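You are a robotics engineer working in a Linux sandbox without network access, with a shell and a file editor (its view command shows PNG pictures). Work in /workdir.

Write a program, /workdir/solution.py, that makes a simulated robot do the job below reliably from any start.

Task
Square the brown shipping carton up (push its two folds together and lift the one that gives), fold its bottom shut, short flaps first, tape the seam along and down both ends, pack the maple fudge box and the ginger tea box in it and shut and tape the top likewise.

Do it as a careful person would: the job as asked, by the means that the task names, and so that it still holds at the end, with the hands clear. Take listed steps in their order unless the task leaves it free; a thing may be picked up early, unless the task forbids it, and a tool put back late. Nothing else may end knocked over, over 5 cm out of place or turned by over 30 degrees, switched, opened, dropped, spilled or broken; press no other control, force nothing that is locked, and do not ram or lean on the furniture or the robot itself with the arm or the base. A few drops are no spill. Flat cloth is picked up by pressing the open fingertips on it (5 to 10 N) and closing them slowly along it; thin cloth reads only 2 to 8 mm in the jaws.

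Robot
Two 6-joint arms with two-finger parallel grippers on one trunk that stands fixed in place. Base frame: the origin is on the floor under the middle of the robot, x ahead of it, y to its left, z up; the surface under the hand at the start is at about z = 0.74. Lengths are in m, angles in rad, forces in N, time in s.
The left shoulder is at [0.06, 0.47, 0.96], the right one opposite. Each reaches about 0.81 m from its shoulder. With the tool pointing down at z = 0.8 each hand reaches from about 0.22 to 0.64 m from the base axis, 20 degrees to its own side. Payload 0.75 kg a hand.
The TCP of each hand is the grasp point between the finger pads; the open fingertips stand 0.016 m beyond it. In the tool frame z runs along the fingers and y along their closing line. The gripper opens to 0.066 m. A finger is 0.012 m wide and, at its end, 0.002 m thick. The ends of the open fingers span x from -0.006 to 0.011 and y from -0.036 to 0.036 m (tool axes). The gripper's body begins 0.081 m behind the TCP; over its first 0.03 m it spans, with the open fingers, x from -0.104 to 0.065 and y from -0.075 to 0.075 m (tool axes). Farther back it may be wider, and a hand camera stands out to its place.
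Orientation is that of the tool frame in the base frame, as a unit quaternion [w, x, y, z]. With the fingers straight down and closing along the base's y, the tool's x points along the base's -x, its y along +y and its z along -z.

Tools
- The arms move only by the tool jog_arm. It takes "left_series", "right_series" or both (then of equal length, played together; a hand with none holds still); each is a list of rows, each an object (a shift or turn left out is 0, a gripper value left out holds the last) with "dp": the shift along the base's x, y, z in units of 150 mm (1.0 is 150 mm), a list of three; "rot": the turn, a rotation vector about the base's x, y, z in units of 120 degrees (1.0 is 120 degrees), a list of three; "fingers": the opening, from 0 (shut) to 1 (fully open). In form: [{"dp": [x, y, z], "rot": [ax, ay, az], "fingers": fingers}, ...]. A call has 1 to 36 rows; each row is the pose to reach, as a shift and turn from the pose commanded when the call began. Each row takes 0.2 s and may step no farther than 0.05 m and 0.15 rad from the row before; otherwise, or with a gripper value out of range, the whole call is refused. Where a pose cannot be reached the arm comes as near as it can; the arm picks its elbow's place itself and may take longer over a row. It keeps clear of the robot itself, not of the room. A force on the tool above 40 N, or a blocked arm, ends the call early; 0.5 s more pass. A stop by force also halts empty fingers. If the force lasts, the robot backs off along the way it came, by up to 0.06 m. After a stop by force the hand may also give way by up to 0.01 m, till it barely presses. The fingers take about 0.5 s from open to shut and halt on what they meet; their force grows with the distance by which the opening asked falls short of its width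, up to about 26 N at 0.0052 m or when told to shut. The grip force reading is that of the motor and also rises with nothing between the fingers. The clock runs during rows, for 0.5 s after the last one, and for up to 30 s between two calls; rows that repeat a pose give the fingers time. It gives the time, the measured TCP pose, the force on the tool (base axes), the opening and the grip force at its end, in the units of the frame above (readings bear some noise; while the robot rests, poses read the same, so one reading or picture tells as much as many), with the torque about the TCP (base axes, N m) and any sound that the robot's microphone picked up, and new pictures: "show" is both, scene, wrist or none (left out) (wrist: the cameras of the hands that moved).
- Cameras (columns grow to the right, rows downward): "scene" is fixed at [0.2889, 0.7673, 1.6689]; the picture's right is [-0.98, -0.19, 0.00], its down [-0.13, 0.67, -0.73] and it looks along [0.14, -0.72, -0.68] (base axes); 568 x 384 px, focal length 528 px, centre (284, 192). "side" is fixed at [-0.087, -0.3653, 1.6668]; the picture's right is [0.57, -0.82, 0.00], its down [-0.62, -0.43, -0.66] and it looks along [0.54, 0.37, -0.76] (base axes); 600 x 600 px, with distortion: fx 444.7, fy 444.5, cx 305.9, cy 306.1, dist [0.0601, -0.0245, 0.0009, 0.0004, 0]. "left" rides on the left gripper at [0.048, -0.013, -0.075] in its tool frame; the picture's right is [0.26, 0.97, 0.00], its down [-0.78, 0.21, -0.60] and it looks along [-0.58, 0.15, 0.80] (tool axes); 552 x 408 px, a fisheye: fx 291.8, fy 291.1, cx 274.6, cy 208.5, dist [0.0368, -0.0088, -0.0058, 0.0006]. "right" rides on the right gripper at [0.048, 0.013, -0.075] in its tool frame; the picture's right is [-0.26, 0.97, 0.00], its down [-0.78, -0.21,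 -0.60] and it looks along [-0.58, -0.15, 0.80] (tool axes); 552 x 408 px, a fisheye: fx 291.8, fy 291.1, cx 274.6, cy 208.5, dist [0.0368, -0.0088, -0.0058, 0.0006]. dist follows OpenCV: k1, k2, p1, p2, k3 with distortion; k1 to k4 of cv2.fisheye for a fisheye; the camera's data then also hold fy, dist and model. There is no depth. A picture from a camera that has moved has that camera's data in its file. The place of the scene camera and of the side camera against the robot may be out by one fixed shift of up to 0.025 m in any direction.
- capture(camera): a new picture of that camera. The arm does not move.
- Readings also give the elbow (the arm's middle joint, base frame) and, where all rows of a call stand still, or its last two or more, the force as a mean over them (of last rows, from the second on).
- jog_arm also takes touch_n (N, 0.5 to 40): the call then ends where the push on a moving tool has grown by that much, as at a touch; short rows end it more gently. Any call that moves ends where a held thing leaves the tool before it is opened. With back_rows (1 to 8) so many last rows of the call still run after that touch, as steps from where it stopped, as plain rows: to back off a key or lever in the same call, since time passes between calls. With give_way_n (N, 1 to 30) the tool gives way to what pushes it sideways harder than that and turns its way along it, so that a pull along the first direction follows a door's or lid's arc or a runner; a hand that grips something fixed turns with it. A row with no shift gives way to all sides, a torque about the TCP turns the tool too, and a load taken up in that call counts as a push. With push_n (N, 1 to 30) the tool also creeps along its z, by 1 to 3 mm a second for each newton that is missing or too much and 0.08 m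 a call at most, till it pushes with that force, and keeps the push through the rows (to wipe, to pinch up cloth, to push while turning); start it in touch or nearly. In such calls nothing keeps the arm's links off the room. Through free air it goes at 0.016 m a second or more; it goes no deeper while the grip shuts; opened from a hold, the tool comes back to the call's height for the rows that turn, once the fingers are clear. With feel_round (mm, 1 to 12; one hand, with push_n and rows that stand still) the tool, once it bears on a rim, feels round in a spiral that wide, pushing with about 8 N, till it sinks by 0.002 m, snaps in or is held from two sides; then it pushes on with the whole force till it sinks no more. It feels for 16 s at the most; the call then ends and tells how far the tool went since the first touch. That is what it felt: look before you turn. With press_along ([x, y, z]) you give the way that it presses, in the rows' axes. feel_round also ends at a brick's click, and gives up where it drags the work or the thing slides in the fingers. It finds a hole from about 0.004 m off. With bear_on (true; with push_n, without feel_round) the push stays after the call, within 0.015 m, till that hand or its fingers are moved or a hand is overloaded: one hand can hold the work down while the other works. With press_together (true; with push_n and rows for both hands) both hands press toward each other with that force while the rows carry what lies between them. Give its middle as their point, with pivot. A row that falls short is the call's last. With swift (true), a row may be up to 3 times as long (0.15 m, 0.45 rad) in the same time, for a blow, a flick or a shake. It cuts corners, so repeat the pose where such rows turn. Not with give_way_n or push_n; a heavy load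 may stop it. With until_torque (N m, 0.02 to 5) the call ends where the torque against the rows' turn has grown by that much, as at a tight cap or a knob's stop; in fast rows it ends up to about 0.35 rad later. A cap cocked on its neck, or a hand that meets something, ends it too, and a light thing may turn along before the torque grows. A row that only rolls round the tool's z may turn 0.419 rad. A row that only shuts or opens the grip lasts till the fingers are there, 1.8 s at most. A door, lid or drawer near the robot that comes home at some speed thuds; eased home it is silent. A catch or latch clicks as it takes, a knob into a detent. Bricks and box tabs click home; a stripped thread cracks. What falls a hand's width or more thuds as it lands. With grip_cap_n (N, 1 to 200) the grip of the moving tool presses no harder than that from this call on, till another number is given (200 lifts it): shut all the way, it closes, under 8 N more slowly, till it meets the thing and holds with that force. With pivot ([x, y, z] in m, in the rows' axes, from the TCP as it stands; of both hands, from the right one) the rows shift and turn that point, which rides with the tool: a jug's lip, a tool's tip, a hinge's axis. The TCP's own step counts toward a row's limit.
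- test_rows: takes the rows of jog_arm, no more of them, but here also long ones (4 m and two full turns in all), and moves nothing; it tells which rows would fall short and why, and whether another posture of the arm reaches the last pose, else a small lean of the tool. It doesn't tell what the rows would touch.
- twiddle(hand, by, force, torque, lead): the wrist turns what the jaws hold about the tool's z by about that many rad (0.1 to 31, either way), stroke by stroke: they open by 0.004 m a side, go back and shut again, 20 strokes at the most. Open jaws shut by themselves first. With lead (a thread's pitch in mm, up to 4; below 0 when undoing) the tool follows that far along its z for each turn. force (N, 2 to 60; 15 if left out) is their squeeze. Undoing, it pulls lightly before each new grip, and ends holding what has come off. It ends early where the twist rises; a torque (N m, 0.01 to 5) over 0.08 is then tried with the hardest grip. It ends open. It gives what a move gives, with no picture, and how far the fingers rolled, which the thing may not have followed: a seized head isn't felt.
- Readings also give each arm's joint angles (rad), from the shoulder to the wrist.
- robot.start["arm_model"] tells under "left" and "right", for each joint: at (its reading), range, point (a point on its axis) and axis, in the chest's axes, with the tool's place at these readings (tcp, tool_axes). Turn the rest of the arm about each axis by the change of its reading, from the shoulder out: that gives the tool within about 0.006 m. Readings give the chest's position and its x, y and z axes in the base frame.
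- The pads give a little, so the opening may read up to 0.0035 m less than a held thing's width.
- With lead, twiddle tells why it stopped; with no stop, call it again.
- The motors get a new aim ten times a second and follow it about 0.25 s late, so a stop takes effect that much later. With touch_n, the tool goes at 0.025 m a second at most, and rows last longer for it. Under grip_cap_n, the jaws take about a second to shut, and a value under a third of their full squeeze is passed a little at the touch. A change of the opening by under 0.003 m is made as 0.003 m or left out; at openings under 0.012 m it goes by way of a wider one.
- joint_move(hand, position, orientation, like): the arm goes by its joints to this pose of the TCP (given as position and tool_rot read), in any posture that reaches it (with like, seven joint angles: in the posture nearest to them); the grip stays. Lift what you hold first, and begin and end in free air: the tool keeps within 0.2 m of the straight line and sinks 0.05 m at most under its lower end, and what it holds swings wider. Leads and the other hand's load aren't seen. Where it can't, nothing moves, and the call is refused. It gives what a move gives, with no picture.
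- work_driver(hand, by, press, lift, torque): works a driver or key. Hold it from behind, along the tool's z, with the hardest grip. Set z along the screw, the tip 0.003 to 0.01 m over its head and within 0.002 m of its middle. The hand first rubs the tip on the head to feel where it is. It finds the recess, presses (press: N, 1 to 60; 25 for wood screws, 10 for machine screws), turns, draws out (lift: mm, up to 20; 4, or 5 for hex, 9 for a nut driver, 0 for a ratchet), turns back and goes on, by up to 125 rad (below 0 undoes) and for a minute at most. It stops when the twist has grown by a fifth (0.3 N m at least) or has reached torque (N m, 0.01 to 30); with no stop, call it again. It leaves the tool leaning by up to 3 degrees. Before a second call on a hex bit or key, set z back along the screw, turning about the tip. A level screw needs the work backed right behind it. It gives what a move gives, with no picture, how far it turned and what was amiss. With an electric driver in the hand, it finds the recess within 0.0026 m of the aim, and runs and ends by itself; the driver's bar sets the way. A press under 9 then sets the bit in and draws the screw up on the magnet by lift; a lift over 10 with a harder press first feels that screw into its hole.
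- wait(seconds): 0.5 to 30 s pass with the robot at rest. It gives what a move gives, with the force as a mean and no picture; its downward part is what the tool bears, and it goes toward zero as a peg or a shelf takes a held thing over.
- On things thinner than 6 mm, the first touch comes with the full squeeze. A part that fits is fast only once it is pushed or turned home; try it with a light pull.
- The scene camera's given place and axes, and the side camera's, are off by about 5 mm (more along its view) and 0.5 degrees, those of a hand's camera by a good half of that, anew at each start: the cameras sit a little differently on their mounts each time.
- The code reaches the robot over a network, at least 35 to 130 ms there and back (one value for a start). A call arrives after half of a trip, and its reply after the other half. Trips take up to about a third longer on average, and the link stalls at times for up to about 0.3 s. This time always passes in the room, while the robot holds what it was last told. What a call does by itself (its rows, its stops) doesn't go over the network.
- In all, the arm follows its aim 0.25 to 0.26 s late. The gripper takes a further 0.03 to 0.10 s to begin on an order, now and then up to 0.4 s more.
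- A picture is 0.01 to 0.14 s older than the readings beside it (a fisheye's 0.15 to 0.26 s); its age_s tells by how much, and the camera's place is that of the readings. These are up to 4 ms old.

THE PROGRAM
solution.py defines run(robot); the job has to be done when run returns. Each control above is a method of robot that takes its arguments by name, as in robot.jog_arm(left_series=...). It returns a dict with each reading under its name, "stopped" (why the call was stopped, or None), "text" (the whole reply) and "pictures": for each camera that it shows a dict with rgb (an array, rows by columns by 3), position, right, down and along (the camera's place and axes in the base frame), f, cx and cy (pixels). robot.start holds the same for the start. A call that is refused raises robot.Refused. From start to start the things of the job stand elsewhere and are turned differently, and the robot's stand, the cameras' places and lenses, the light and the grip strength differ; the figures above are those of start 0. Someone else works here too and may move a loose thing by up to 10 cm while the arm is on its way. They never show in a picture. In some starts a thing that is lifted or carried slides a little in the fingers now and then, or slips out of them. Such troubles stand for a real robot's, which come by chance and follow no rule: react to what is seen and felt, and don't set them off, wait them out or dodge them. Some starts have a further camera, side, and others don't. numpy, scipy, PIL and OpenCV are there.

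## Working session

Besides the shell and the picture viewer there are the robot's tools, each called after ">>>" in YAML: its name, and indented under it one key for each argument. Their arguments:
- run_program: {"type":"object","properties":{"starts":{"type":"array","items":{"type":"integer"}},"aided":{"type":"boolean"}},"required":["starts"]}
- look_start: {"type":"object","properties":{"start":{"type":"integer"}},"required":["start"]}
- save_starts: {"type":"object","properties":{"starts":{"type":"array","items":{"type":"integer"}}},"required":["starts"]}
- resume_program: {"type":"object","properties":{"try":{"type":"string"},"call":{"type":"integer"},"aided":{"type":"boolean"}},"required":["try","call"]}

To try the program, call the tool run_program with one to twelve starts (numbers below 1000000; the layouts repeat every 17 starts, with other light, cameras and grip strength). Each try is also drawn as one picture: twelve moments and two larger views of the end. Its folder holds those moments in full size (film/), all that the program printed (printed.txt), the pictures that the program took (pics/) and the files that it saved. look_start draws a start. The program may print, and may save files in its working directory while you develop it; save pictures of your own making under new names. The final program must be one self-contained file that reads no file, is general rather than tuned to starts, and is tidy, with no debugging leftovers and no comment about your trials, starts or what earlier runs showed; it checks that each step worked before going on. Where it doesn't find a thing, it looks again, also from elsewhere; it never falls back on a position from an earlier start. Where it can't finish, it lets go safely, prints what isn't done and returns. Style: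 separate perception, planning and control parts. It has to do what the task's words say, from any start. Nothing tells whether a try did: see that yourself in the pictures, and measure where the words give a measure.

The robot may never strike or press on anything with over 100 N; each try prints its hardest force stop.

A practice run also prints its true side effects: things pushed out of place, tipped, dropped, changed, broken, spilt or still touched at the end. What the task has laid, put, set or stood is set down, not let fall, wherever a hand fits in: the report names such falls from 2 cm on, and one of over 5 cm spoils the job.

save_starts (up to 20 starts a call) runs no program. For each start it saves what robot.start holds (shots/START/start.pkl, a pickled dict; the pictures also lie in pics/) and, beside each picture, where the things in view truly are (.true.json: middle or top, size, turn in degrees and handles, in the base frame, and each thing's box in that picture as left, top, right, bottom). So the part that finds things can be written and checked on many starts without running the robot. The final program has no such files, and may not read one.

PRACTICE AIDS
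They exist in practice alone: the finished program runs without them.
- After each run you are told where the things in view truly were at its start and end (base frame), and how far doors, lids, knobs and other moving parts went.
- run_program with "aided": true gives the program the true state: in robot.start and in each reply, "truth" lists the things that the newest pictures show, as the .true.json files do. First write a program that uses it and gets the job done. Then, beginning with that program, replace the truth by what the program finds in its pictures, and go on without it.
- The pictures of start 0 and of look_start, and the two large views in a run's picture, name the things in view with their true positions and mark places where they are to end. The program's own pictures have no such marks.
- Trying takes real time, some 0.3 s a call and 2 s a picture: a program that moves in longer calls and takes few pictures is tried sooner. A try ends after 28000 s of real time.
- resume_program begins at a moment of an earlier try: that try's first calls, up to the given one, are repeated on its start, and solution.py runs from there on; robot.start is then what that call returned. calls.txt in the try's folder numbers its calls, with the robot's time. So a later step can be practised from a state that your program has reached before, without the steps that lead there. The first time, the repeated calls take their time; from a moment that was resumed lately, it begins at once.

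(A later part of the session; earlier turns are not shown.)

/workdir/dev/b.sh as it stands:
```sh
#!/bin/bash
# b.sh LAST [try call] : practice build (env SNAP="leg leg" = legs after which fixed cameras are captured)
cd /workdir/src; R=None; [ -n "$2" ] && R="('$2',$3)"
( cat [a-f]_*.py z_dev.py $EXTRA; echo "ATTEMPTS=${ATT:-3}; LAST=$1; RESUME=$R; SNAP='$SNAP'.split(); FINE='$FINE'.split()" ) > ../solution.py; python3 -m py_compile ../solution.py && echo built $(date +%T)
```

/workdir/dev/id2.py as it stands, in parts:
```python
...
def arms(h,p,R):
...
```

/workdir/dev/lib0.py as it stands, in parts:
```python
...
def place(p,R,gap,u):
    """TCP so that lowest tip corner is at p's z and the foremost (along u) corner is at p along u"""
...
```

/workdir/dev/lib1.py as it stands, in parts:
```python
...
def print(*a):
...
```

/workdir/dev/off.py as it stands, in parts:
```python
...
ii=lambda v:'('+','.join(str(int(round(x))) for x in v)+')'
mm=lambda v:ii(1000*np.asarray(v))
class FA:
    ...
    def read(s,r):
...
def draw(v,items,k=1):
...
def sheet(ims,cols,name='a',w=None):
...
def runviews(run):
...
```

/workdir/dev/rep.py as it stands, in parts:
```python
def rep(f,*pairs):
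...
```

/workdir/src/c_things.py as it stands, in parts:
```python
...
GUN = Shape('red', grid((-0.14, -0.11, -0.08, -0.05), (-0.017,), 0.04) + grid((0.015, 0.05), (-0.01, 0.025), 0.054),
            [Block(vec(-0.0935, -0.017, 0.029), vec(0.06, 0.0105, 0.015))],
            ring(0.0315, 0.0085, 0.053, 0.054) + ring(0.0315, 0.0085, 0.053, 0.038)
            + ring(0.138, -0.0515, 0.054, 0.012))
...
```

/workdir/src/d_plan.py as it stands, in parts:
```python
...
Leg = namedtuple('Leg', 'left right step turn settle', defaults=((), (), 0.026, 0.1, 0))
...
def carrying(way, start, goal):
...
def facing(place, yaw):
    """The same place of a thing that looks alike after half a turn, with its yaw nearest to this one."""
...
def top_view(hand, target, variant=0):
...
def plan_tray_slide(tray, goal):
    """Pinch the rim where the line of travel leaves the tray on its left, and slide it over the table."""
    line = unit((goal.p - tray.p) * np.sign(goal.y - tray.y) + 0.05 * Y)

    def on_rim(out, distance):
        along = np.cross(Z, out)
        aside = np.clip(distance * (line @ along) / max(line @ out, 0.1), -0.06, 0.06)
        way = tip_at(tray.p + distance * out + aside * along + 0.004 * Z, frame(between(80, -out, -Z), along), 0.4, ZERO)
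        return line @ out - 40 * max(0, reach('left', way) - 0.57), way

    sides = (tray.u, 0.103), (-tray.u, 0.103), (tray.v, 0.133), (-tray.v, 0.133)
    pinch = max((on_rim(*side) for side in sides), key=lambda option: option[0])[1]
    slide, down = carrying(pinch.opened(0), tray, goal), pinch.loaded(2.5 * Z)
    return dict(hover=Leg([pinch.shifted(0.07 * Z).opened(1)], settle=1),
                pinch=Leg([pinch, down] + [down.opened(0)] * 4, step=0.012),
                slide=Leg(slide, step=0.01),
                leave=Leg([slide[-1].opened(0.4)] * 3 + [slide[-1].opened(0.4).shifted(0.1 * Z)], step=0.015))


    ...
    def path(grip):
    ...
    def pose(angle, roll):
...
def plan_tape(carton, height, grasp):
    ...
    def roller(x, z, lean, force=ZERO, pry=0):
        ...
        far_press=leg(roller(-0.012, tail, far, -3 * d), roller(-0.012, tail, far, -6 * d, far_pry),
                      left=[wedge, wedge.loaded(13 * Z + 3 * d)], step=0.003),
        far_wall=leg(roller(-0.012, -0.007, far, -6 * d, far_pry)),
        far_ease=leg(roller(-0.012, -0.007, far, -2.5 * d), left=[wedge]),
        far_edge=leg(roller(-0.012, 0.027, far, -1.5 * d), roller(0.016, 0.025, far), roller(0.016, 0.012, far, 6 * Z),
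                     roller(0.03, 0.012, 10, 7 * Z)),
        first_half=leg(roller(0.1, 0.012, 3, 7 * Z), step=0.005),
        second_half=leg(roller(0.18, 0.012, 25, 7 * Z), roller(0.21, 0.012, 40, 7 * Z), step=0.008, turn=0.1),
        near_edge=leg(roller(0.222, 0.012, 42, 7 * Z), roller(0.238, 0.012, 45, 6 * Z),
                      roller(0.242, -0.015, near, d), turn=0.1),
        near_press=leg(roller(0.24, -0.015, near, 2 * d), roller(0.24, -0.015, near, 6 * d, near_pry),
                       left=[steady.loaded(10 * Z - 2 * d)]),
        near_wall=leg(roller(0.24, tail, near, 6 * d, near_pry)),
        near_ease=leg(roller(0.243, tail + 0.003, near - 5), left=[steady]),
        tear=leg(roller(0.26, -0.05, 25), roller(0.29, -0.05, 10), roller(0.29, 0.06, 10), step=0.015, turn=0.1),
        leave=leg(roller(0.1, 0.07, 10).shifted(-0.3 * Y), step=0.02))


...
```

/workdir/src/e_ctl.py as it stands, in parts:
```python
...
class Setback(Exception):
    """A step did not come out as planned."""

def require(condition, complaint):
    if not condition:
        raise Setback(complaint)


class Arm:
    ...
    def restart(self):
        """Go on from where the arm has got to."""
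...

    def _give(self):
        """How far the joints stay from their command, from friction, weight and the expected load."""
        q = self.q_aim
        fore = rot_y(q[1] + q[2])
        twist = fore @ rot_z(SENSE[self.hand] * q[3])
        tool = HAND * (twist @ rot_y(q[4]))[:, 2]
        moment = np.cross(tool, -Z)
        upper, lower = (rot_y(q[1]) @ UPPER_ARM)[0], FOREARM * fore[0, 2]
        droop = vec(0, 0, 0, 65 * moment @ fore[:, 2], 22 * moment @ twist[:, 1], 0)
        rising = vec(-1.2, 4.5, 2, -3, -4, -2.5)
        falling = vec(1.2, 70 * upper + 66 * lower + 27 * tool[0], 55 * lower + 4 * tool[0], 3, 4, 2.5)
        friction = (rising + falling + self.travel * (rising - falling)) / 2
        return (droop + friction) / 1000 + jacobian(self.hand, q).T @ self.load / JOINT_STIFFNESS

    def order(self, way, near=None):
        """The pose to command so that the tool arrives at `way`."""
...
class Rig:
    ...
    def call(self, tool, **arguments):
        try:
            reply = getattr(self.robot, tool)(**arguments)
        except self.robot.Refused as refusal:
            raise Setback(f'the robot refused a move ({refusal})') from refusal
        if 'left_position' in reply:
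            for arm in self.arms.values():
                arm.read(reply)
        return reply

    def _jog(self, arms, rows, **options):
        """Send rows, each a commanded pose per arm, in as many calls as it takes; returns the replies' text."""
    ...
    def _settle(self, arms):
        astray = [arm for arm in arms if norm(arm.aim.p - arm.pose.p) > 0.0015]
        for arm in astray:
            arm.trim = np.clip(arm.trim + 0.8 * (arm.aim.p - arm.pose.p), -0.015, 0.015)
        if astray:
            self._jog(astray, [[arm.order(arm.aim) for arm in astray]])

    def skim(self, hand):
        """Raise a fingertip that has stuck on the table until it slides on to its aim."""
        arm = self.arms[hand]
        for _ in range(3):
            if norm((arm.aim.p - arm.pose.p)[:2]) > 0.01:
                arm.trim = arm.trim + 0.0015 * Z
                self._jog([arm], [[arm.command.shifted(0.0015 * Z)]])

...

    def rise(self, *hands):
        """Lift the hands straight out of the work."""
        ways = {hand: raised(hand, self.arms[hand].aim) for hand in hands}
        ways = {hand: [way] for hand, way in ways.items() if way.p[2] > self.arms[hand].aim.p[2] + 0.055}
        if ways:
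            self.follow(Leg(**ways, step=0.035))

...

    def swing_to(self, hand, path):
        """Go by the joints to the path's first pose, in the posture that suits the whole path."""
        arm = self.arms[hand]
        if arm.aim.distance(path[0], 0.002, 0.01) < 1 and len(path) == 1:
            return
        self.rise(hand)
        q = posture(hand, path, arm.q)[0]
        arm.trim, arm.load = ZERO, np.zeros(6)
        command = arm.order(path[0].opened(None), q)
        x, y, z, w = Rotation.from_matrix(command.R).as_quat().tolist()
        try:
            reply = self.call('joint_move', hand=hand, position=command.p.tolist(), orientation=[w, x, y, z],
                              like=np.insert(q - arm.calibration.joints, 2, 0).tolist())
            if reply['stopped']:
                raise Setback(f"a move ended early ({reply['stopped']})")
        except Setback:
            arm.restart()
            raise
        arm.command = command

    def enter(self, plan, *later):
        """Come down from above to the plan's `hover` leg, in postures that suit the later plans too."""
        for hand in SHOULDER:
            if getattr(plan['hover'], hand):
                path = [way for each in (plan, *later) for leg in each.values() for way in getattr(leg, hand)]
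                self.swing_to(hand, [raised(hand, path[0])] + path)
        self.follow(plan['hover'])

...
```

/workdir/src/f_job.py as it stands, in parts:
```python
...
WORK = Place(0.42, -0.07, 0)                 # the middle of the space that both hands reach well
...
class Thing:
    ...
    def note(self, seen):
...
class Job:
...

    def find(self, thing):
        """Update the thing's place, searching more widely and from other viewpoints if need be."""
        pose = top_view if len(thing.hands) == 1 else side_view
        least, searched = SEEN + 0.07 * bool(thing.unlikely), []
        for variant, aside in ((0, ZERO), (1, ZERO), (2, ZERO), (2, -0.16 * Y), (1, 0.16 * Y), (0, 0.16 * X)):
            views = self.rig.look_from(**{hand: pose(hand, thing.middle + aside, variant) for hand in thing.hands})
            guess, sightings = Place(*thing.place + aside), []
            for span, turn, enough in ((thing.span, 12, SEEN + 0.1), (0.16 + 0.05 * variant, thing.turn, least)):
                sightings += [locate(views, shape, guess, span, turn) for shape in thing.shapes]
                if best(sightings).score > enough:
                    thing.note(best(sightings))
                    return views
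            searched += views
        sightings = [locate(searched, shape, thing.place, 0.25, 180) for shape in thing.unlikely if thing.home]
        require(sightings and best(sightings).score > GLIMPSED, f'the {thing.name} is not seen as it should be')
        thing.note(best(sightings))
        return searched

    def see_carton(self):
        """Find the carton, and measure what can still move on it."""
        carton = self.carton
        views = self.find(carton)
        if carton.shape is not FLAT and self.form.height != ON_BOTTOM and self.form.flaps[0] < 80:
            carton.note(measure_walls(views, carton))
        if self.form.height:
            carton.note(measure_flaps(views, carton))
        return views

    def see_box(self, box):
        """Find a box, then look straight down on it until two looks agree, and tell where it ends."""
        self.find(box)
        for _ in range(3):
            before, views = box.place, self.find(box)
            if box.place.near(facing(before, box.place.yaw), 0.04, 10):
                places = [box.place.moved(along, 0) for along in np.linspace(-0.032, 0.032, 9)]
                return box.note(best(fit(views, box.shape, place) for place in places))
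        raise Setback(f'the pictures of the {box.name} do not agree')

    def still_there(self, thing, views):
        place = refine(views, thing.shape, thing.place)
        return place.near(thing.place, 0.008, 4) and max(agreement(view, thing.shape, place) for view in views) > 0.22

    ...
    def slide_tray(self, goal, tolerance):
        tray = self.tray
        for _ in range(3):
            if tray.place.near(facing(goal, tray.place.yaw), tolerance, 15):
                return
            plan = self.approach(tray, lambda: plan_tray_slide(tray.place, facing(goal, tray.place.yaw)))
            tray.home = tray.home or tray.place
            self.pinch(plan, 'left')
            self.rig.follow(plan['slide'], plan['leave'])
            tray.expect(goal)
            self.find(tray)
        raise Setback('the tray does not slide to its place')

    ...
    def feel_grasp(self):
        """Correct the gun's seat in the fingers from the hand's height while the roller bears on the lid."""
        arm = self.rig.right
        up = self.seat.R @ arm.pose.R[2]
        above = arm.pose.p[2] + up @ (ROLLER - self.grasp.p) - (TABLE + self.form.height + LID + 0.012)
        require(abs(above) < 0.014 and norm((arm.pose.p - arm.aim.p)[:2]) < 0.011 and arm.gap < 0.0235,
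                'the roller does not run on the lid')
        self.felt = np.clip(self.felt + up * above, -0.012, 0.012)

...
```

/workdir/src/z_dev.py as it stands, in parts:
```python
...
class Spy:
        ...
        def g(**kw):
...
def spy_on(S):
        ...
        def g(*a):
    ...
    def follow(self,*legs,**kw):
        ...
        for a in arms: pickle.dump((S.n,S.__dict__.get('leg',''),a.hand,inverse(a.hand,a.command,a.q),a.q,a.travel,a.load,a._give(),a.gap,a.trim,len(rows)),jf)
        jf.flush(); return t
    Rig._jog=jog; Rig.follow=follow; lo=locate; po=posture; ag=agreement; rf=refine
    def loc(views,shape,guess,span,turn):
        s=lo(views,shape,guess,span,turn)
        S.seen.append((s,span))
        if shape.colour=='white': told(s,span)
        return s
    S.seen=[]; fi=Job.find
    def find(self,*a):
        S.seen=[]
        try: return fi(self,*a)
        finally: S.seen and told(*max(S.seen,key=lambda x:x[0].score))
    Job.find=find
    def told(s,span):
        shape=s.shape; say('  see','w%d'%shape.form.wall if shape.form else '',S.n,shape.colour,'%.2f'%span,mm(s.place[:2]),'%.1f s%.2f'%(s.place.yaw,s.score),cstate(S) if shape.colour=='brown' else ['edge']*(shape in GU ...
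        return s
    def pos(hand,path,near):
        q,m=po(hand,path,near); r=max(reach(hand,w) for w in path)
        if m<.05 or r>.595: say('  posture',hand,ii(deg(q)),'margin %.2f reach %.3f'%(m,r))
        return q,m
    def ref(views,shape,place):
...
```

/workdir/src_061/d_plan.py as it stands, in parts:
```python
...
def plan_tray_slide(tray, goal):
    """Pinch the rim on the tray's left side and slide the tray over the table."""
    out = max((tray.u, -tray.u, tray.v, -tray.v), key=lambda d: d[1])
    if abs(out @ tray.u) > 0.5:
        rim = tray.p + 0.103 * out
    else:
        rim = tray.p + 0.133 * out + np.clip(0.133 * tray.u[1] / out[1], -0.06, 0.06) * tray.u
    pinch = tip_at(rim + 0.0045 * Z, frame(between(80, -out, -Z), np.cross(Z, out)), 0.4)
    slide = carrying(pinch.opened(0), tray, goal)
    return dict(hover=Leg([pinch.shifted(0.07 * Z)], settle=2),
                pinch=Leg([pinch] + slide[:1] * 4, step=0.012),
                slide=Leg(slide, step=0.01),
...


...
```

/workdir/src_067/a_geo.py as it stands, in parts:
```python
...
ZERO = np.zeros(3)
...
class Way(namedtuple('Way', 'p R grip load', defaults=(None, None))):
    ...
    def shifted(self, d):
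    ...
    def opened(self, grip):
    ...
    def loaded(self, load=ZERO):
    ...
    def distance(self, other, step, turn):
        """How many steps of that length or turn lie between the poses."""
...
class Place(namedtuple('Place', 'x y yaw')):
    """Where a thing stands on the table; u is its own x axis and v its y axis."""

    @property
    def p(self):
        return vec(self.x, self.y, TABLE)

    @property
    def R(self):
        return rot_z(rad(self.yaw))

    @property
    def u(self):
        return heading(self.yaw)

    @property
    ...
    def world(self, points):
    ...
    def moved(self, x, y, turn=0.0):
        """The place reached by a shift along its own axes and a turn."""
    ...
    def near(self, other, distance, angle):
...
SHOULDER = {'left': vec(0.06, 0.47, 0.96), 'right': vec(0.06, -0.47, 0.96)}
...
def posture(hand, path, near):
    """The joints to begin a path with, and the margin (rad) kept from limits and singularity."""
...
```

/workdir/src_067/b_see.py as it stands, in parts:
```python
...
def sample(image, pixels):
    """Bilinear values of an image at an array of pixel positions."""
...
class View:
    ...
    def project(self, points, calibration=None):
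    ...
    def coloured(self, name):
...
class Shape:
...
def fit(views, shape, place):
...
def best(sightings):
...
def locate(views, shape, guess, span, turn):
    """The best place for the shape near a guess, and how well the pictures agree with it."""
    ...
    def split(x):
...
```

```bash
cd /workdir/dev; cat > g1.py <<'EOF'
exec(open('off.py').read())
V=runviews('069_start14'); ims=[]
for c in (54,57,60):
    v=V[c]; a=fit([v],GUN,Place(.521,-.421,0)); b=fit([v],GUN,Place(.523,-.403,-35)); s=locate([v],GUN,WORK.moved(0,-.45),.16+.05*(c-54)/3,60)
    col=v.coloured('red')
    print(c,[('%.2f'%x.score,mm(x.place[:2]),round(x.place.yaw),ii(10*sample(col,v.project(x.place.world(GUN.spots)))),ii(10*sample(v.free,v.project(x.place.world(GUN.spots))))) for x in(a,b,s)]); ims.append(draw(v,[(GUN,s.place)]))
sheet(ims,3,w=440)
EOF
python3 g1.py
```

```text
54 [('0.17', '(521,-422)', 0, '(0,0,0,0,0,0,0,0)', '(0,0,0,0,0,0,0,0)'), ('0.07', '(525,-402)', -37, '(0,0,0,0,0,0,0,0)', '(10,0,0,0,0,0,0,0)'), ('0.00', '(516,-520)', 8, '(0,0,0,0,0,0,0,0)', '(10,10,10,10,10,10,10,10)')]
57 [('0.40', '(521,-422)', 0, '(10,10,0,0,0,0,0,0)', '(10,10,0,0,0,0,0,0)'), ('0.14', '(522,-404)', -33, '(0,0,0,0,0,0,0,0)', '(10,10,10,10,0,0,0,0)'), ('0.24', '(521,-422)', 0, '(10,10,0,0,0,0,0,0)', '(10,10,0,0,0,0,0,0)')]
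60 [('0.67', '(522,-423)', 0, '(0,10,10,10,10,10,10,10)', '(0,10,10,10,10,10,10,10)'), ('0.66', '(523,-403)', -35, '(0,0,0,0,10,10,10,10)', '(0,0,0,10,10,10,10,10)'), ('0.66', '(523,-403)', -35, '(0,0,0,0,10,10,10,10)', '(0,0,0,10,10,10,10,10)')]
```

View /workdir/v/a.png

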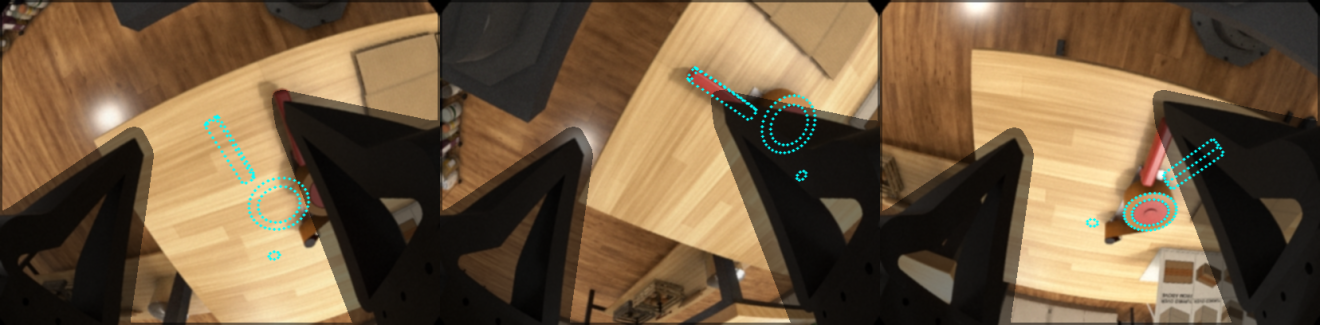

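```bash
cd /workdir/dev; cat > ne.py <<'EOF'
import re,glob,sys
for d in sorted(sum([glob.glob('/workdir/runs/%s_*'%a) for a in sys.argv[1:]],[])):
    L=open(d+'/log.txt').read().split('\n'); o=[]; bel=tru=None
    for l in L:
        m=re.search(r'meas \((\d+),',l)
        if m: bel=(bel or [0])[-1:]+[int(m[1])]
        m=re.search(r' C\((\d+),\S+,(\d+)\)',l)
        if m: tru=int(m[1]); h=int(m[2])
        m=re.search(r'near_edge (r\S+)',l)
        if m: o.append(('B' if h>820 else 'T')+'%+d '%(sum(bel)/2-tru)+m[1][1:])
        m=re.search(r'near_press l\S+ r\((-?\d+),-?\d+,(-?\d+)\)g(\S+)',l)
        if m: o[-1]+='>%s,%s g%s'%m.groups()
    print(d[14:],' | '.join(o))
EOF
python3 ne.py 067 069
```

```text
067_start0 B+0 (3,0,2)g21.6>4,1 g26.9 | T+4 (4,0,2)g21.6>4,1 g26.9
067_start1 B+0 (5,0,1)g21.6>2,-1 g25.2 | T+2 (3,1,1)g21.6>2,1 g26.0
067_start10 B-4 (3,2,0)g21.8>2,-1 g26.4 | T-2 (5,1,4)g22.0>20,-3 g21.8 | T+0 (1,2,-2)g21.8>2,-1 g26.8
067_start12 B+4 (4,-1,0)g21.7>3,0 g25.5 | T+8 (3,0,1)g21.7>2,-1 g25.8
067_start13 B+0 (5,-1,1)g21.6>2,-1 g25.2 | T+2 (2,0,1)g21.6>0,0 g25.6
067_start2 B-3 (6,0,2)g21.7>2,-1 g25.4 | T+0 (2,2,3)g21.7>0,2 g25.6
067_start6 B-2 (3,0,-1)g21.6>2,-1 g25.2 | T+0 (3,2,2)g21.6>1,0 g25.5
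067_start9 B-1 (2,-1,0)g21.8>0,-3 g25.7 | T+0 (3,2,7)g21.8>19,0 g21.8 | T+2 (0,1,4)g21.8>0,2 g26.2
069_start11 B+0 (5,1,1)g21.7>2,-1 g25.8 | T+3 (3,2,3)g21.7>0,-1 g26.2
069_start14 B+6 (6,1,2)g21.9>5,1 g27.1 | T+7 (3,0,1)g21.9>1,-2 g26.9
069_start15 B+4 (5,1,6)g22.4>18,-7 g21.8 | B+4 (3,0,-1)g22.0>3,-5 g26.6 | T+5 (4,-1,-2)g21.8>2,-3 g26.8
069_start16 B-2 (5,1,1)g21.8>4,1 g26.6 | T+0 (4,0,4)g21.8>4,-2 g26.9
069_start3 B-6 (4,0,2)g21.6>0,0 g24.8 | T-3 (3,0,-1)g21.6>-1,-3 g25.2
069_start4 B-2 (3,0,0)g21.8>2,-2 g26.6 | T-1 (3,2,1)g21.8>2,-1 g26.6
069_start5 B+2 (5,1,3)g21.8>2,-4 g25.9 | T+1 (6,1,0)g21.8>4,0 g26.1
069_start7 B+4 (7,1,1)g21.6>6,1 g26.4 | T+7 (5,0,3)g21.6>2,-1 g26.4
069_start8 B+5 (5,1,0)g21.8>3,0 g26.3 | T+5 (3,1,2)g21.8>0,0 g26.3
```

```bash
cd /workdir/dev; cat > /tmp/e.py <<'EOF'
from rep import rep
rep('f_job',
'''    def find(self, thing):
        """Update the thing's place, searching more widely and from other viewpoints if need be."""
''','''    def search(self, thing):
        """Update the thing's place, looking more widely and from other viewpoints if need be."""
''',
'''    def see_carton(self):
''','''    def find(self, thing):
        """Search for a thing until it shows where the look was aimed, so that no finger hides a part of it."""
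        for _ in range(4):
            aimed, views = thing.place, self.search(thing)
            if thing.place.near(facing(aimed, thing.place.yaw), 0.04, 12):
                return views
        raise Setback(f'the pictures of the {thing.name} do not agree')

    def see_carton(self):
''',
('''        """Find a box, then look straight''',"    def still_there"),
'''        """Find a box, and tell its true ends from the lines printed on it."""
        views = self.find(box)
        box.note(best(fit(views, box.shape, box.place.moved(along, 0)) for along in np.linspace(-0.032, 0.032, 9)))

''',
"""            self.pinch(plan, 'left')
            self.rig.follow(plan['slide'], plan['leave'])
            tray.expect""","""            self.rig.follow(plan['touch'])
            self.rig.unload('left')
            self.pinch(plan, 'left')
            self.rig.follow(plan['slide'], plan['leave'])
            tray.expect""")
rep('d_plan',
"""    slide, down = carrying(pinch.opened(0), tray, goal), pinch.loaded(2.5 * Z)
""","""    slide = carrying(pinch.opened(0), tray, goal)
""",
"""                pinch=Leg([pinch, down] + [down.opened(0)] * 4, step=0.012),
""","""                touch=Leg([pinch, pinch.loaded(2.5 * Z)], step=0.012),
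                pinch=Leg([pinch] * 2 + [pinch.opened(0)] * 4),
""",
"""roller(0.238, 0.012, 45, 6 * Z),
                      roller(0.242, -0.015, near, d), turn=0.1),""","""roller(0.24, 0.012, 45, 6 * Z),
                      roller(0.25, -0.002, 52, Z), roller(0.243, -0.015, near, d), turn=0.1),""")
rep('e_ctl',
("    def skim(self","    def rise("),
'''    def _nudge(self, arm, height):
        arm.trim = arm.trim + height * Z
        self._jog([arm], [[arm.command.shifted(height * Z)]])

    def skim(self, hand):
        """Raise a fingertip that has stuck on the table until it slides on to its aim."""
        arm = self.arms[hand]
        for _ in range(3):
            if norm(arm.error[:2]) > 0.01:
                self._nudge(arm, 0.0015)

    def unload(self, hand):
        """Raise fingertips just clear of what they have come down on."""
        arm = self.arms[hand]
        self._nudge(arm, np.clip(arm.error[2] + 0.001, 0, 0.008))

    def sink(self, hand):
        """Lower a hand that has stayed above its aim."""
        arm = self.arms[hand]
        if arm.error[2] > 0.002:
            self._nudge(arm, -min(arm.error[2], 0.008))

''',
'''    def _give(self):
''','''    @property
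    def error(self):
        return self.pose.p - self.aim.p

    def _give(self):
''',
"norm(arm.aim.p - arm.pose.p) > 0.0015","norm(arm.error) > 0.0015",
"arm.trim + 0.8 * (arm.aim.p - arm.pose.p)","arm.trim - 0.8 * arm.error",
("    def swing_to(self","    def enter("),
'''    def _swing(self, arm, path):
        q = posture(arm.hand, path, arm.q)[0]
        arm.trim, arm.load = ZERO, np.zeros(6)
        command = arm.order(path[0].opened(None), q)
        x, y, z, w = Rotation.from_matrix(command.R).as_quat().tolist()
        try:
            reply = self.call('joint_move', hand=arm.hand, position=command.p.tolist(), orientation=[w, x, y, z],
                              like=np.insert(q - arm.calibration.joints, 2, 0).tolist())
            require(not reply['stopped'], f"a move ended early ({reply['stopped']})")
        except Setback:
            arm.restart()
            raise
        arm.command = command

    def swing_to(self, hand, path):
        """Go by the joints to the path's first pose, in the posture that suits the whole path."""
        arm = self.arms[hand]
        if arm.aim.distance(path[0], 0.002, 0.01) < 1 and len(path) == 1:
            return
        self.rise(hand)
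        try:
            self._swing(arm, path)
        except Refusal:
            self._swing(arm, [top_view(hand, SHOULDER[hand] + (0.35, 0, -0.2))])
            self._swing(arm, path)

''',
'''

def require(''','''

class Refusal(Setback):
    """The robot would not make a move."""


def require(''',
"raise Setback(f'the robot refused","raise Refusal(f'the robot refused")
rep('f_job',"norm((arm.pose.p - arm.aim.p)[:2]) < 0.011","norm(arm.error[:2]) < 0.011")
rep('z_dev',"fi=Job.find","fi=Job.search","Job.find=find","Job.search=find","r>.595","r>.603")
EOF
PYTHONPATH=. python3 /tmp/e.py && ATT=5 ./b.sh 13; sed -n '1,400p' ../src/a_geo.py | grep -n -A14 "def posture"
```

```text
built 03:19:41
196:def posture(hand, path, near):
197-    """The joints to begin a path with, and the margin (rad) kept from limits and singularity."""
198-    options = []
199-    first = inverse(hand, path[0])
200-    for q in (first, flip_wrist(first)):
201-        joints = [q]
202-        for a, b in zip(path, path[1:]):
203-            for t in np.linspace(0, 1, int(a.distance(b, 0.02, 0.1)) + 2)[1:]:
204-                joints.append(inverse(hand, a.toward(b, t), joints[-1]))
205-        joints = np.array(joints)
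206-        margin = min((joints - Q_MIN).min(), (Q_MAX - joints).min(), abs(joints[:, 4]).min() - 0.1)
207-        if abs(np.diff(joints, axis=0)).max(initial=0) > 1:
208-            margin = -1
209-        options.append((q, margin))
210-    return max(options, key=lambda o: min(o[1], 0.25) - 0.01 * norm(o[0] - near))
```

```bash
cd /workdir; cp -r src src_070
```

```text
(no output)
```

>>> run_program:
  starts: [17,18,19,20,21,22,23,24,25,26,27,30]
  aided: true

```text
start 17: the program ran to its end; ended at 682 s after 356 calls; force stops 0; side effects: parcel tray was pushed out of place; picture: runs/070_start17/film.png
truly, at the start (base frame, m): brown shipping carton middle [0.501, -0.223, 0.742], turned -74.0 degrees; maple fudge box middle [0.574, 0.091, 0.78], turned -149.0 degrees; brown shipping carton inside top [0.458, -0.235, 0.818], turned -74.0 degrees; ginger tea box middle [0.514, 0.192, 0.779], turned -149.0 degrees; brown shipping carton left bottom flap middle [0.41, -0.212, 0.748], turned to 0.0 degrees (shut 90.0, open 0.0); brown shipping carton front bottom flap middle [0.416, -0.247, 0.742], turned to 0.0 degrees (shut 90.0, open 0.0); brown shipping carton left wall middle [0.492, -0.189, 0.748], turned to 2.0 degrees (shut 90.0, open 0.0); brown shipping carton back bottom flap middle [0.457, -0.391, 0.751], turned to 0.0 degrees (shut 90.0, open 0.0); brown shipping carton back wall middle [0.542, -0.367, 0.751], turned to 178.0 degrees (shut 90.0, open 0.0); brown shipping carton left top flap middle [0.574, -0.166, 0.748], turned to 0.0 degrees (shut 90.0, open 0.0); brown shipping carton front top flap middle [0.587, -0.199, 0.742], turned to 0.0 degrees (shut 90.0, open 0.0); brown shipping carton back top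 flap middle [0.628, -0.343, 0.751], turned to 0.0 degrees (shut 90.0, open 0.0)
truly, at the end (base frame, m): brown shipping carton middle [0.425, -0.148, 0.866], turned -3.0 degrees; maple fudge box middle [0.496, 0.334, 0.78], turned -150.0 degrees; brown shipping carton inside top [0.429, -0.071, 0.911], turned -3.0 degrees; ginger tea box middle [0.437, 0.435, 0.779], turned -150.0 degrees; brown shipping carton front bottom flap middle [0.426, -0.118, 0.94], turned to 52.5 degrees (shut 90.0, open 0.0); brown shipping carton right bottom flap middle [0.504, -0.074, 0.914], turned to 88.4 degrees (shut 90.0, open 0.0); brown shipping carton back bottom flap middle [0.435, -0.025, 0.94], turned to 52.4 degrees (shut 90.0, open 0.0); brown shipping carton left bottom flap middle [0.357, -0.069, 0.914], turned to 88.4 degrees (shut 90.0, open 0.0); brown shipping carton back wall middle [0.437, 0.005, 0.866], turned to 91.7 degrees (shut 90.0, open 0.0); brown shipping carton left wall middle [0.319, -0.066, 0.866], turned to 88.3 degrees (shut 90.0, open 0.0); brown shipping carton front top flap middle [0.425, -0.147, 0.778], turned to 2.1 degrees (shut 90.0, open 0.0); brown shipping carton back top flap middle [0.437, 0.005, 0.778], turned to 0.1 degrees (shut 90.0, open 0.0); brown shipping carton left top flap middle [0.319, -0.066, 0.782], turned to 0.0 degrees (shut 90.0, open 0.0)
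truly, parts that move: brown shipping carton left bottom flap turns from 90 (shut) to 0 (open) degrees: 0 at the start, 0 to 101.8 on the way, 88.4 at the end; brown shipping carton front bottom flap turns from 90 (shut) to 0 (open) degrees: 0 at the start, 0 to 90.3 on the way, 52.5 at the end; brown shipping carton left wall turns from 90 (shut) to 0 (open) degrees: 2 at the start, 2 to 135 on the way, 88.3 at the end; brown shipping carton back bottom flap turns from 90 (shut) to 0 (open) degrees: 0 at the start, -3.7 to 90.3 on the way, 52.4 at the end; brown shipping carton back wall turns from 90 (shut) to 0 (open) degrees: 178 at the start, 45 to 178 on the way, 91.7 at the end; brown shipping carton left top flap turns from 90 (shut) to 0 (open) degrees: 0 at the start, 0 to 0 on the way, 0 at the end; brown shipping carton front top flap turns from 90 (shut) to 0 (open) degrees: 0 at the start, 0 to 4.6 on the way, 2.1 at the end; brown shipping carton back top flap turns from 90 (shut) to 0 (open) degrees: 0 at the start, -1.2 to 5.3 on the way, 0.1 at the end

start 18: the program ran to its end; ended at 1065 s after 593 calls; force stops 0; side effects: none; picture: runs/070_start18/film.png
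truly, at the start (base frame, m): maple fudge box middle [0.469, 0.084, 0.78], turned 132.0 degrees; brown shipping carton inside top [0.466, -0.206, 0.818], turned -94.0 degrees; ginger tea box middle [0.556, 0.162, 0.779], turned 132.0 degrees; brown shipping carton back bottom flap middle [0.411, -0.352, 0.751], turned to 0.0 degrees (shut 90.0, open 0.0); brown shipping carton back wall middle [0.499, -0.359, 0.751], turned to 178.0 degrees (shut 90.0, open 0.0); brown shipping carton front bottom flap middle [0.422, -0.203, 0.742], turned to 0.0 degrees (shut 90.0, open 0.0); brown shipping carton left bottom flap middle [0.429, -0.168, 0.748], turned to 0.0 degrees (shut 90.0, open 0.0); brown shipping carton left wall middle [0.514, -0.175, 0.748], turned to 2.0 degrees (shut 90.0, open 0.0); brown shipping carton back top flap middle [0.588, -0.366, 0.751], turned to 0.0 degrees (shut 90.0, open 0.0); brown shipping carton front top flap middle [0.599, -0.217, 0.742], turned to 0.0 degrees (shut 90.0, open 0.0); brown shipping carton left top flap middle [0.598, -0.181, 0.748], turned to 0.0 degrees (shut 90.0, open 0.0); red tape gun middle [0.482, -0.62, 0.769], turned 0.0 degrees
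truly, at the end (base frame, m): brown shipping carton middle [0.424, -0.24, 0.792], turned 175.0 degrees; maple fudge box middle [0.426, -0.126, 0.783], turned 178.0 degrees; brown shipping carton inside top [0.43, -0.164, 0.748], turned 175.0 degrees; ginger tea box middle [0.425, -0.195, 0.782], turned 175.0 degrees; red tape gun middle [0.478, -0.609, 0.769], turned 1.0 degrees; treat tray middle [0.514, 0.128, 0.745], turned 133.0 degrees; brown shipping carton back top flap middle [0.427, -0.125, 0.843], turned to 90.3 degrees (shut 90.0, open 0.0); brown shipping carton back wall middle [0.43, -0.087, 0.792], turned to 92.3 degrees (shut 90.0, open 0.0); brown shipping carton right top flap middle [0.354, -0.156, 0.839], turned to 90.0 degrees (shut 90.0, open 0.0); brown shipping carton left top flap middle [0.5, -0.171, 0.839], turned to 90.0 degrees (shut 90.0, open 0.0); brown shipping carton back bottom flap middle [0.427, -0.125, 0.742], turned to 90.0 degrees (shut 90.0, open 0.0); brown shipping carton front top flap middle [0.427, -0.202, 0.843], turned to 90.2 degrees (shut 90.0, open 0.0); brown shipping carton right wall middle [0.315, -0.155, 0.792], turned to 87.7 degrees (shut 90.0, open 0.0)
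truly, parts that move: brown shipping carton back bottom flap turns from 90 (shut) to 0 (open) degrees: 0 at the start, -4.3 to 90.3 on the way, 90 at the end; brown shipping carton back wall turns from 90 (shut) to 0 (open) degrees: 178 at the start, 45 to 178 on the way, 92.3 at the end; brown shipping carton front bottom flap turns from 90 (shut) to 0 (open) degrees: 0 at the start, 0 to 90.3 on the way, 90 at the end; brown shipping carton left bottom flap turns from 90 (shut) to 0 (open) degrees: 0 at the start, 0 to 100.1 on the way, 89.7 at the end; brown shipping carton left wall turns from 90 (shut) to 0 (open) degrees: 2 at the start, 2 to 135 on the way, 87.7 at the end; brown shipping carton back top flap turns from 90 (shut) to 0 (open) degrees: 0 at the start, -1.2 to 90.3 on the way, 90.3 at the end; brown shipping carton front top flap turns from 90 (shut) to 0 (open) degrees: 0 at the start, -0.4 to 90.3 on the way, 90.2 at the end; brown shipping carton left top flap turns from 90 (shut) to 0 (open) degrees: 0 at the start, 0 to 94.3 on the way, 90 at the end

start 19: the program ran to its end; ended at 952 s after 539 calls; force stops 0; side effects: none; picture: runs/070_start19/film.png
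truly, at the start (base frame, m): brown shipping carton middle [0.528, -0.19, 0.742], turned -91.0 degrees; maple fudge box middle [0.453, 0.144, 0.78], turned 0.0 degrees; brown shipping carton inside top [0.484, -0.189, 0.818], turned -91.0 degrees; ginger tea box middle [0.453, 0.027, 0.779], turned 0.0 degrees; treat tray middle [0.453, 0.082, 0.745], turned 0.0 degrees; brown shipping carton back bottom flap middle [0.437, -0.338, 0.751], turned to 0.0 degrees (shut 90.0, open 0.0); brown shipping carton left bottom flap middle [0.444, -0.154, 0.748], turned to 0.0 degrees (shut 90.0, open 0.0); brown shipping carton front bottom flap middle [0.439, -0.189, 0.742], turned to 0.0 degrees (shut 90.0, open 0.0); brown shipping carton right bottom flap middle [0.44, -0.374, 0.744], turned to -0.0 degrees (shut 90.0, open 0.0); brown shipping carton left wall middle [0.529, -0.155, 0.748], turned to 2.0 degrees (shut 90.0, open 0.0); brown shipping carton back wall middle [0.526, -0.34, 0.751], turned to 178.0 degrees (shut 90.0, open 0.0); brown shipping carton right wall middle [0.525, -0.375, 0.744], turned to 2.0 degrees (shut 90.0, open 0.0)
truly, at the end (base frame, m): brown shipping carton middle [0.425, -0.248, 0.792], turned 174.0 degrees; maple fudge box middle [0.43, -0.131, 0.783], turned -5.0 degrees; brown shipping carton inside top [0.433, -0.172, 0.748], turned 174.0 degrees; ginger tea box middle [0.426, -0.2, 0.782], turned -6.0 degrees; red tape gun middle [0.476, -0.538, 0.769], turned -6.0 degrees; treat tray middle [0.463, 0.1, 0.745], turned 2.0 degrees; brown shipping carton back top flap middle [0.432, -0.133, 0.843], turned to 90.3 degrees (shut 90.0, open 0.0); brown shipping carton back wall middle [0.436, -0.095, 0.792], turned to 92.1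 degrees (shut 90.0, open 0.0); brown shipping carton right top flap middle [0.357, -0.163, 0.839], turned to 90.0 degrees (shut 90.0, open 0.0); brown shipping carton front top flap middle [0.429, -0.21, 0.843], turned to 90.2 degrees (shut 90.0, open 0.0); brown shipping carton left top flap middle [0.504, -0.18, 0.839], turned to 90.0 degrees (shut 90.0, open 0.0); brown shipping carton right wall middle [0.319, -0.16, 0.792], turned to 87.9 degrees (shut 90.0, open 0.0); brown shipping carton back bottom flap middle [0.432, -0.133, 0.742], turned to 90.0 degrees (shut 90.0, open 0.0); brown shipping carton right bottom flap middle [0.357, -0.163, 0.745], turned to 89.7 degrees (shut 90.0, open 0.0); brown shipping carton left wall middle [0.542, -0.183, 0.792], turned to 87.9 degrees (shut 90.0, open 0.0)
truly, parts that move: brown shipping carton back bottom flap turns from 90 (shut) to 0 (open) degrees: 0 at the start, -4.2 to 90.3 on the way, 90 at the end; brown shipping carton left bottom flap turns from 90 (shut) to 0 (open) degrees: 0 at the start, 0 to 102 on the way, 89.7 at the end; brown shipping carton front bottom flap turns from 90 (shut) to 0 (open) degrees: 0 at the start, 0 to 90.3 on the way, 90 at the end; brown shipping carton right bottom flap turns from 90 (shut) to 0 (open) degrees: -0 at the start, -0 to 103.7 on the way, 89.7 at the end; brown shipping carton left wall turns from 90 (shut) to 0 (open) degrees: 2 at the start, 2 to 135 on the way, 87.9 at the end; brown shipping carton back wall turns from 90 (shut) to 0 (open) degrees: 178 at the start, 45 to 178 on the way, 92.1 at the end; brown shipping carton right wall turns from 90 (shut) to 0 (open) degrees: 2 at the start, 2 to 135 on the way, 87.9 at the end; brown shipping carton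 left top flap turns from 90 (shut) to 0 (open) degrees: 0 at the start, 0 to 94.9 on the way, 90 at the end

start 20: the program ran to its end; ended at 983 s after 534 calls; force stops 0; side effects: none; picture: runs/070_start20/film.png
truly, at the start (base frame, m): brown shipping carton middle [0.32, -0.175, 0.742], turned -90.0 degrees; maple fudge box middle [0.318, 0.099, 0.78], turned 122.0 degrees; brown shipping carton inside top [0.275, -0.175, 0.818], turned -90.0 degrees; ginger tea box middle [0.418, 0.161, 0.779], turned 122.0 degrees; treat tray middle [0.371, 0.132, 0.745], turned 122.0 degrees; brown shipping carton back top flap middle [0.409, -0.325, 0.751], turned to 0.0 degrees (shut 90.0, open 0.0); brown shipping carton back wall middle [0.32, -0.325, 0.751], turned to 178.0 degrees (shut 90.0, open 0.0); brown shipping carton left wall middle [0.32, -0.14, 0.748], turned to 2.0 degrees (shut 90.0, open 0.0); brown shipping carton left top flap middle [0.405, -0.14, 0.748], turned to 0.0 degrees (shut 90.0, open 0.0); brown shipping carton back bottom flap middle [0.231, -0.325, 0.751], turned to 0.0 degrees (shut 90.0, open 0.0); carton leaflet middle [0.66, -0.25, 0.873], turned -90.0 degrees; brown shipping carton left bottom flap middle [0.235, -0.14, 0.748], turned to 0.0 degrees (shut 90.0, open 0.0); brown shipping carton front top flap middle [0.409, -0.175, 0.742], turned to 0.0 degrees (shut 90.0, open 0.0); red tape gun middle [0.36, -0.57, 0.769], turned 0.0 degrees; brown shipping carton front bottom flap middle [0.231, -0.175, 0.742], turned to 0.0 degrees (shut 90.0, open 0.0)
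truly, at the end (base frame, m): brown shipping carton middle [0.419, -0.225, 0.792], turned 176.0 degrees; maple fudge box middle [0.42, -0.116, 0.783], turned 179.0 degrees; brown shipping carton inside top [0.424, -0.148, 0.748], turned 176.0 degrees; ginger tea box middle [0.42, -0.18, 0.782], turned 177.0 degrees; red tape gun middle [0.342, -0.566, 0.769], turned 2.0 degrees; treat tray middle [0.374, 0.135, 0.745], turned 122.0 degrees; brown shipping carton back top flap middle [0.42, -0.109, 0.843], turned to 90.3 degrees (shut 90.0, open 0.0); brown shipping carton back wall middle [0.422, -0.071, 0.792], turned to 92.5 degrees (shut 90.0, open 0.0); brown shipping carton right top flap middle [0.347, -0.142, 0.839], turned to 90.0 degrees (shut 90.0, open 0.0); brown shipping carton right wall middle [0.309, -0.141, 0.792], turned to 87.5 degrees (shut 90.0, open 0.0); brown shipping carton left top flap middle [0.494, -0.154, 0.839], turned to 90.0 degrees (shut 90.0, open 0.0); brown shipping carton front top flap middle [0.421, -0.187, 0.843], turned to 90.2 degrees (shut 90.0, open 0.0); brown shipping carton back bottom flap middle [0.42, -0.109, 0.742], turned to 90.0 degrees (shut 90.0, open 0.0)
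truly, parts that move: brown shipping carton back top flap turns from 90 (shut) to 0 (open) degrees: 0 at the start, -6.8 to 90.3 on the way, 90.3 at the end; brown shipping carton back wall turns from 90 (shut) to 0 (open) degrees: 178 at the start, 45 to 178 on the way, 92.5 at the end; brown shipping carton left wall turns from 90 (shut) to 0 (open) degrees: 2 at the start, 2 to 135 on the way, 87.5 at the end; brown shipping carton left top flap turns from 90 (shut) to 0 (open) degrees: 0 at the start, 0 to 95.5 on the way, 90 at the end; brown shipping carton back bottom flap turns from 90 (shut) to 0 (open) degrees: 0 at the start, -5 to 90.3 on the way, 90 at the end; brown shipping carton left bottom flap turns from 90 (shut) to 0 (open) degrees: 0 at the start, 0 to 100.8 on the way, 89.7 at the end; brown shipping carton front top flap turns from 90 (shut) to 0 (open) degrees: 0 at the start, -1.4 to 90.3 on the way, 90.2 at the end; brown shipping carton front bottom flap turns from 90 (shut) to 0 (open) degrees: 0 at the start, 0 to 90.3 on the way, 90 at the end

start 21: the program ran to its end; ended at 938 s after 513 calls; force stops 0; side effects: none; picture: runs/070_start21/film.png
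truly, at the start (base frame, m): brown shipping carton middle [0.447, -0.126, 0.742], turned -91.0 degrees; maple fudge box middle [0.536, 0.16, 0.78], turned -136.0 degrees; brown shipping carton inside top [0.403, -0.124, 0.818], turned -91.0 degrees; ginger tea box middle [0.454, 0.244, 0.779], turned -136.0 degrees; brown shipping carton back bottom flap middle [0.355, -0.273, 0.751], turned to 0.0 degrees (shut 90.0, open 0.0); brown shipping carton front bottom flap middle [0.359, -0.123, 0.742], turned to 0.0 degrees (shut 90.0, open 0.0); treat tray middle [0.493, 0.204, 0.745], turned -136.0 degrees; brown shipping carton left bottom flap middle [0.363, -0.088, 0.748], turned to 0.0 degrees (shut 90.0, open 0.0); brown shipping carton back wall middle [0.444, -0.275, 0.751], turned to 178.0 degrees (shut 90.0, open 0.0); brown shipping carton left wall middle [0.448, -0.09, 0.748], turned to 2.0 degrees (shut 90.0, open 0.0); brown shipping carton back top flap middle [0.532, -0.278, 0.751], turned to 0.0 degrees (shut 90.0, open 0.0); brown shipping carton front top flap middle [0.536, -0.128, 0.742], turned to 0.0 degrees (shut 90.0, open 0.0); brown shipping carton left top flap middle [0.533, -0.093, 0.748], turned to 0.0 degrees (shut 90.0, open 0.0); carton leaflet middle [0.777, -0.246, 0.873], turned -91.0 degrees
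truly, at the end (base frame, m): brown shipping carton middle [0.435, -0.154, 0.792], turned 174.0 degrees; maple fudge box middle [0.44, -0.047, 0.783], turned 176.0 degrees; brown shipping carton inside top [0.443, -0.078, 0.748], turned 174.0 degrees; red tape gun middle [0.454, -0.547, 0.769], turned -10.0 degrees; treat tray middle [0.499, 0.218, 0.745], turned -135.0 degrees; brown shipping carton back top flap middle [0.44, -0.039, 0.843], turned to 90.3 degrees (shut 90.0, open 0.0); brown shipping carton back wall middle [0.443, -0.001, 0.792], turned to 92.5 degrees (shut 90.0, open 0.0); brown shipping carton right top flap middle [0.366, -0.069, 0.839], turned to 90.0 degrees (shut 90.0, open 0.0); brown shipping carton left top flap middle [0.513, -0.086, 0.839], turned to 90.0 degrees (shut 90.0, open 0.0); brown shipping carton front top flap middle [0.439, -0.116, 0.843], turned to 90.2 degrees (shut 90.0, open 0.0); brown shipping carton back bottom flap middle [0.44, -0.039, 0.742], turned to 90.0 degrees (shut 90.0, open 0.0); brown shipping carton right wall middle [0.328, -0.067, 0.792], turned to 87.5 degrees (shut 90.0, open 0.0); brown shipping carton left wall middle [0.551, -0.088, 0.792], turned to 87.5 degrees (shut 90.0, open 0.0); brown shipping carton left bottom flap middle [0.513, -0.086, 0.745], turned to 89.7 degrees (shut 90.0, open 0.0)
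truly, parts that move: brown shipping carton back bottom flap turns from 90 (shut) to 0 (open) degrees: 0 at the start, -5.4 to 90.3 on the way, 90 at the end; brown shipping carton front bottom flap turns from 90 (shut) to 0 (open) degrees: 0 at the start, 0 to 90.3 on the way, 90 at the end; brown shipping carton left bottom flap turns from 90 (shut) to 0 (open) degrees: 0 at the start, 0 to 103.1 on the way, 89.7 at the end; brown shipping carton back wall turns from 90 (shut) to 0 (open) degrees: 178 at the start, 45 to 178 on the way, 92.5 at the end; brown shipping carton left wall turns from 90 (shut) to 0 (open) degrees: 2 at the start, 2 to 135 on the way, 87.5 at the end; brown shipping carton back top flap turns from 90 (shut) to 0 (open) degrees: 0 at the start, -8.3 to 90.3 on the way, 90.3 at the end; brown shipping carton front top flap turns from 90 (shut) to 0 (open) degrees: 0 at the start, 0 to 90.3 on the way, 90.2 at the end; brown shipping carton left top flap turns from 90 (shut) to 0 (open) degrees: 0 at the start, 0 to 92.8 on the way, 90 at the end

start 22: the program ran to its end; ended at 1011 s after 548 calls; force stops 0; side effects: none; picture: runs/070_start22/film.png
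truly, at the start (base frame, m): brown shipping carton middle [0.472, -0.147, 0.742], turned -69.0 degrees; maple fudge box middle [0.526, 0.178, 0.78], turned 64.0 degrees; brown shipping carton inside top [0.431, -0.163, 0.818], turned -69.0 degrees; ginger tea box middle [0.631, 0.126, 0.779], turned 64.0 degrees; brown shipping carton left bottom flap middle [0.381, -0.145, 0.748], turned to 0.0 degrees (shut 90.0, open 0.0); brown shipping carton front bottom flap middle [0.39, -0.179, 0.742], turned to 0.0 degrees (shut 90.0, open 0.0); brown shipping carton left wall middle [0.46, -0.114, 0.748], turned to 2.0 degrees (shut 90.0, open 0.0); brown shipping carton back bottom flap middle [0.444, -0.319, 0.751], turned to 0.0 degrees (shut 90.0, open 0.0); brown shipping carton left top flap middle [0.539, -0.083, 0.748], turned to 0.0 degrees (shut 90.0, open 0.0); brown shipping carton back wall middle [0.527, -0.287, 0.751], turned to 178.0 degrees (shut 90.0, open 0.0); brown shipping carton right bottom flap middle [0.461, -0.35, 0.744], turned to -0.0 degrees (shut 90.0, open 0.0); brown shipping carton front top flap middle [0.555, -0.115, 0.742], turned to 0.0 degrees (shut 90.0, open 0.0)
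truly, at the end (base frame, m): brown shipping carton middle [0.426, -0.198, 0.792], turned 173.0 degrees; maple fudge box middle [0.43, -0.085, 0.783], turned 175.0 degrees; brown shipping carton inside top [0.435, -0.122, 0.748], turned 173.0 degrees; ginger tea box middle [0.426, -0.149, 0.782], turned 173.0 degrees; red tape gun middle [0.495, -0.538, 0.769], turned -23.0 degrees; treat tray middle [0.585, 0.163, 0.745], turned 65.0 degrees; brown shipping carton back top flap middle [0.433, -0.082, 0.843], turned to 90.3 degrees (shut 90.0, open 0.0); brown shipping carton back wall middle [0.438, -0.045, 0.792], turned to 92.5 degrees (shut 90.0, open 0.0); brown shipping carton left top flap middle [0.505, -0.131, 0.839], turned to 90.0 degrees (shut 90.0, open 0.0); brown shipping carton right top flap middle [0.359, -0.111, 0.839], turned to 90.0 degrees (shut 90.0, open 0.0); brown shipping carton back bottom flap middle [0.433, -0.082, 0.742], turned to 90.0 degrees (shut 90.0, open 0.0); brown shipping carton front top flap middle [0.431, -0.16, 0.843], turned to 90.2 degrees (shut 90.0, open 0.0); brown shipping carton left wall middle [0.543, -0.134, 0.792], turned to 87.5 degrees (shut 90.0, open 0.0); brown shipping carton right wall middle [0.321, -0.108, 0.792], turned to 87.5 degrees (shut 90.0, open 0.0)
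truly, parts that move: brown shipping carton left bottom flap turns from 90 (shut) to 0 (open) degrees: 0 at the start, 0 to 101.5 on the way, 89.7 at the end; brown shipping carton front bottom flap turns from 90 (shut) to 0 (open) degrees: 0 at the start, 0 to 90.3 on the way, 90 at the end; brown shipping carton left wall turns from 90 (shut) to 0 (open) degrees: 2 at the start, 2 to 135 on the way, 87.5 at the end; brown shipping carton back bottom flap turns from 90 (shut) to 0 (open) degrees: 0 at the start, -5.6 to 90.3 on the way, 90 at the end; brown shipping carton left top flap turns from 90 (shut) to 0 (open) degrees: 0 at the start, 0 to 96.1 on the way, 90 at the end; brown shipping carton back wall turns from 90 (shut) to 0 (open) degrees: 178 at the start, 45 to 178 on the way, 92.5 at the end; brown shipping carton right bottom flap turns from 90 (shut) to 0 (open) degrees: -0 at the start, -0 to 105.2 on the way, 89.7 at the end; brown shipping carton front top flap turns from 90 (shut) to 0 (open) degrees: 0 at the start, -1.2 to 90.3 on the way, 90.2 at the end

start 23: the program ran to its end; ended at 945 s after 513 calls; force stops 0; side effects: none; picture: runs/070_start23/film.png
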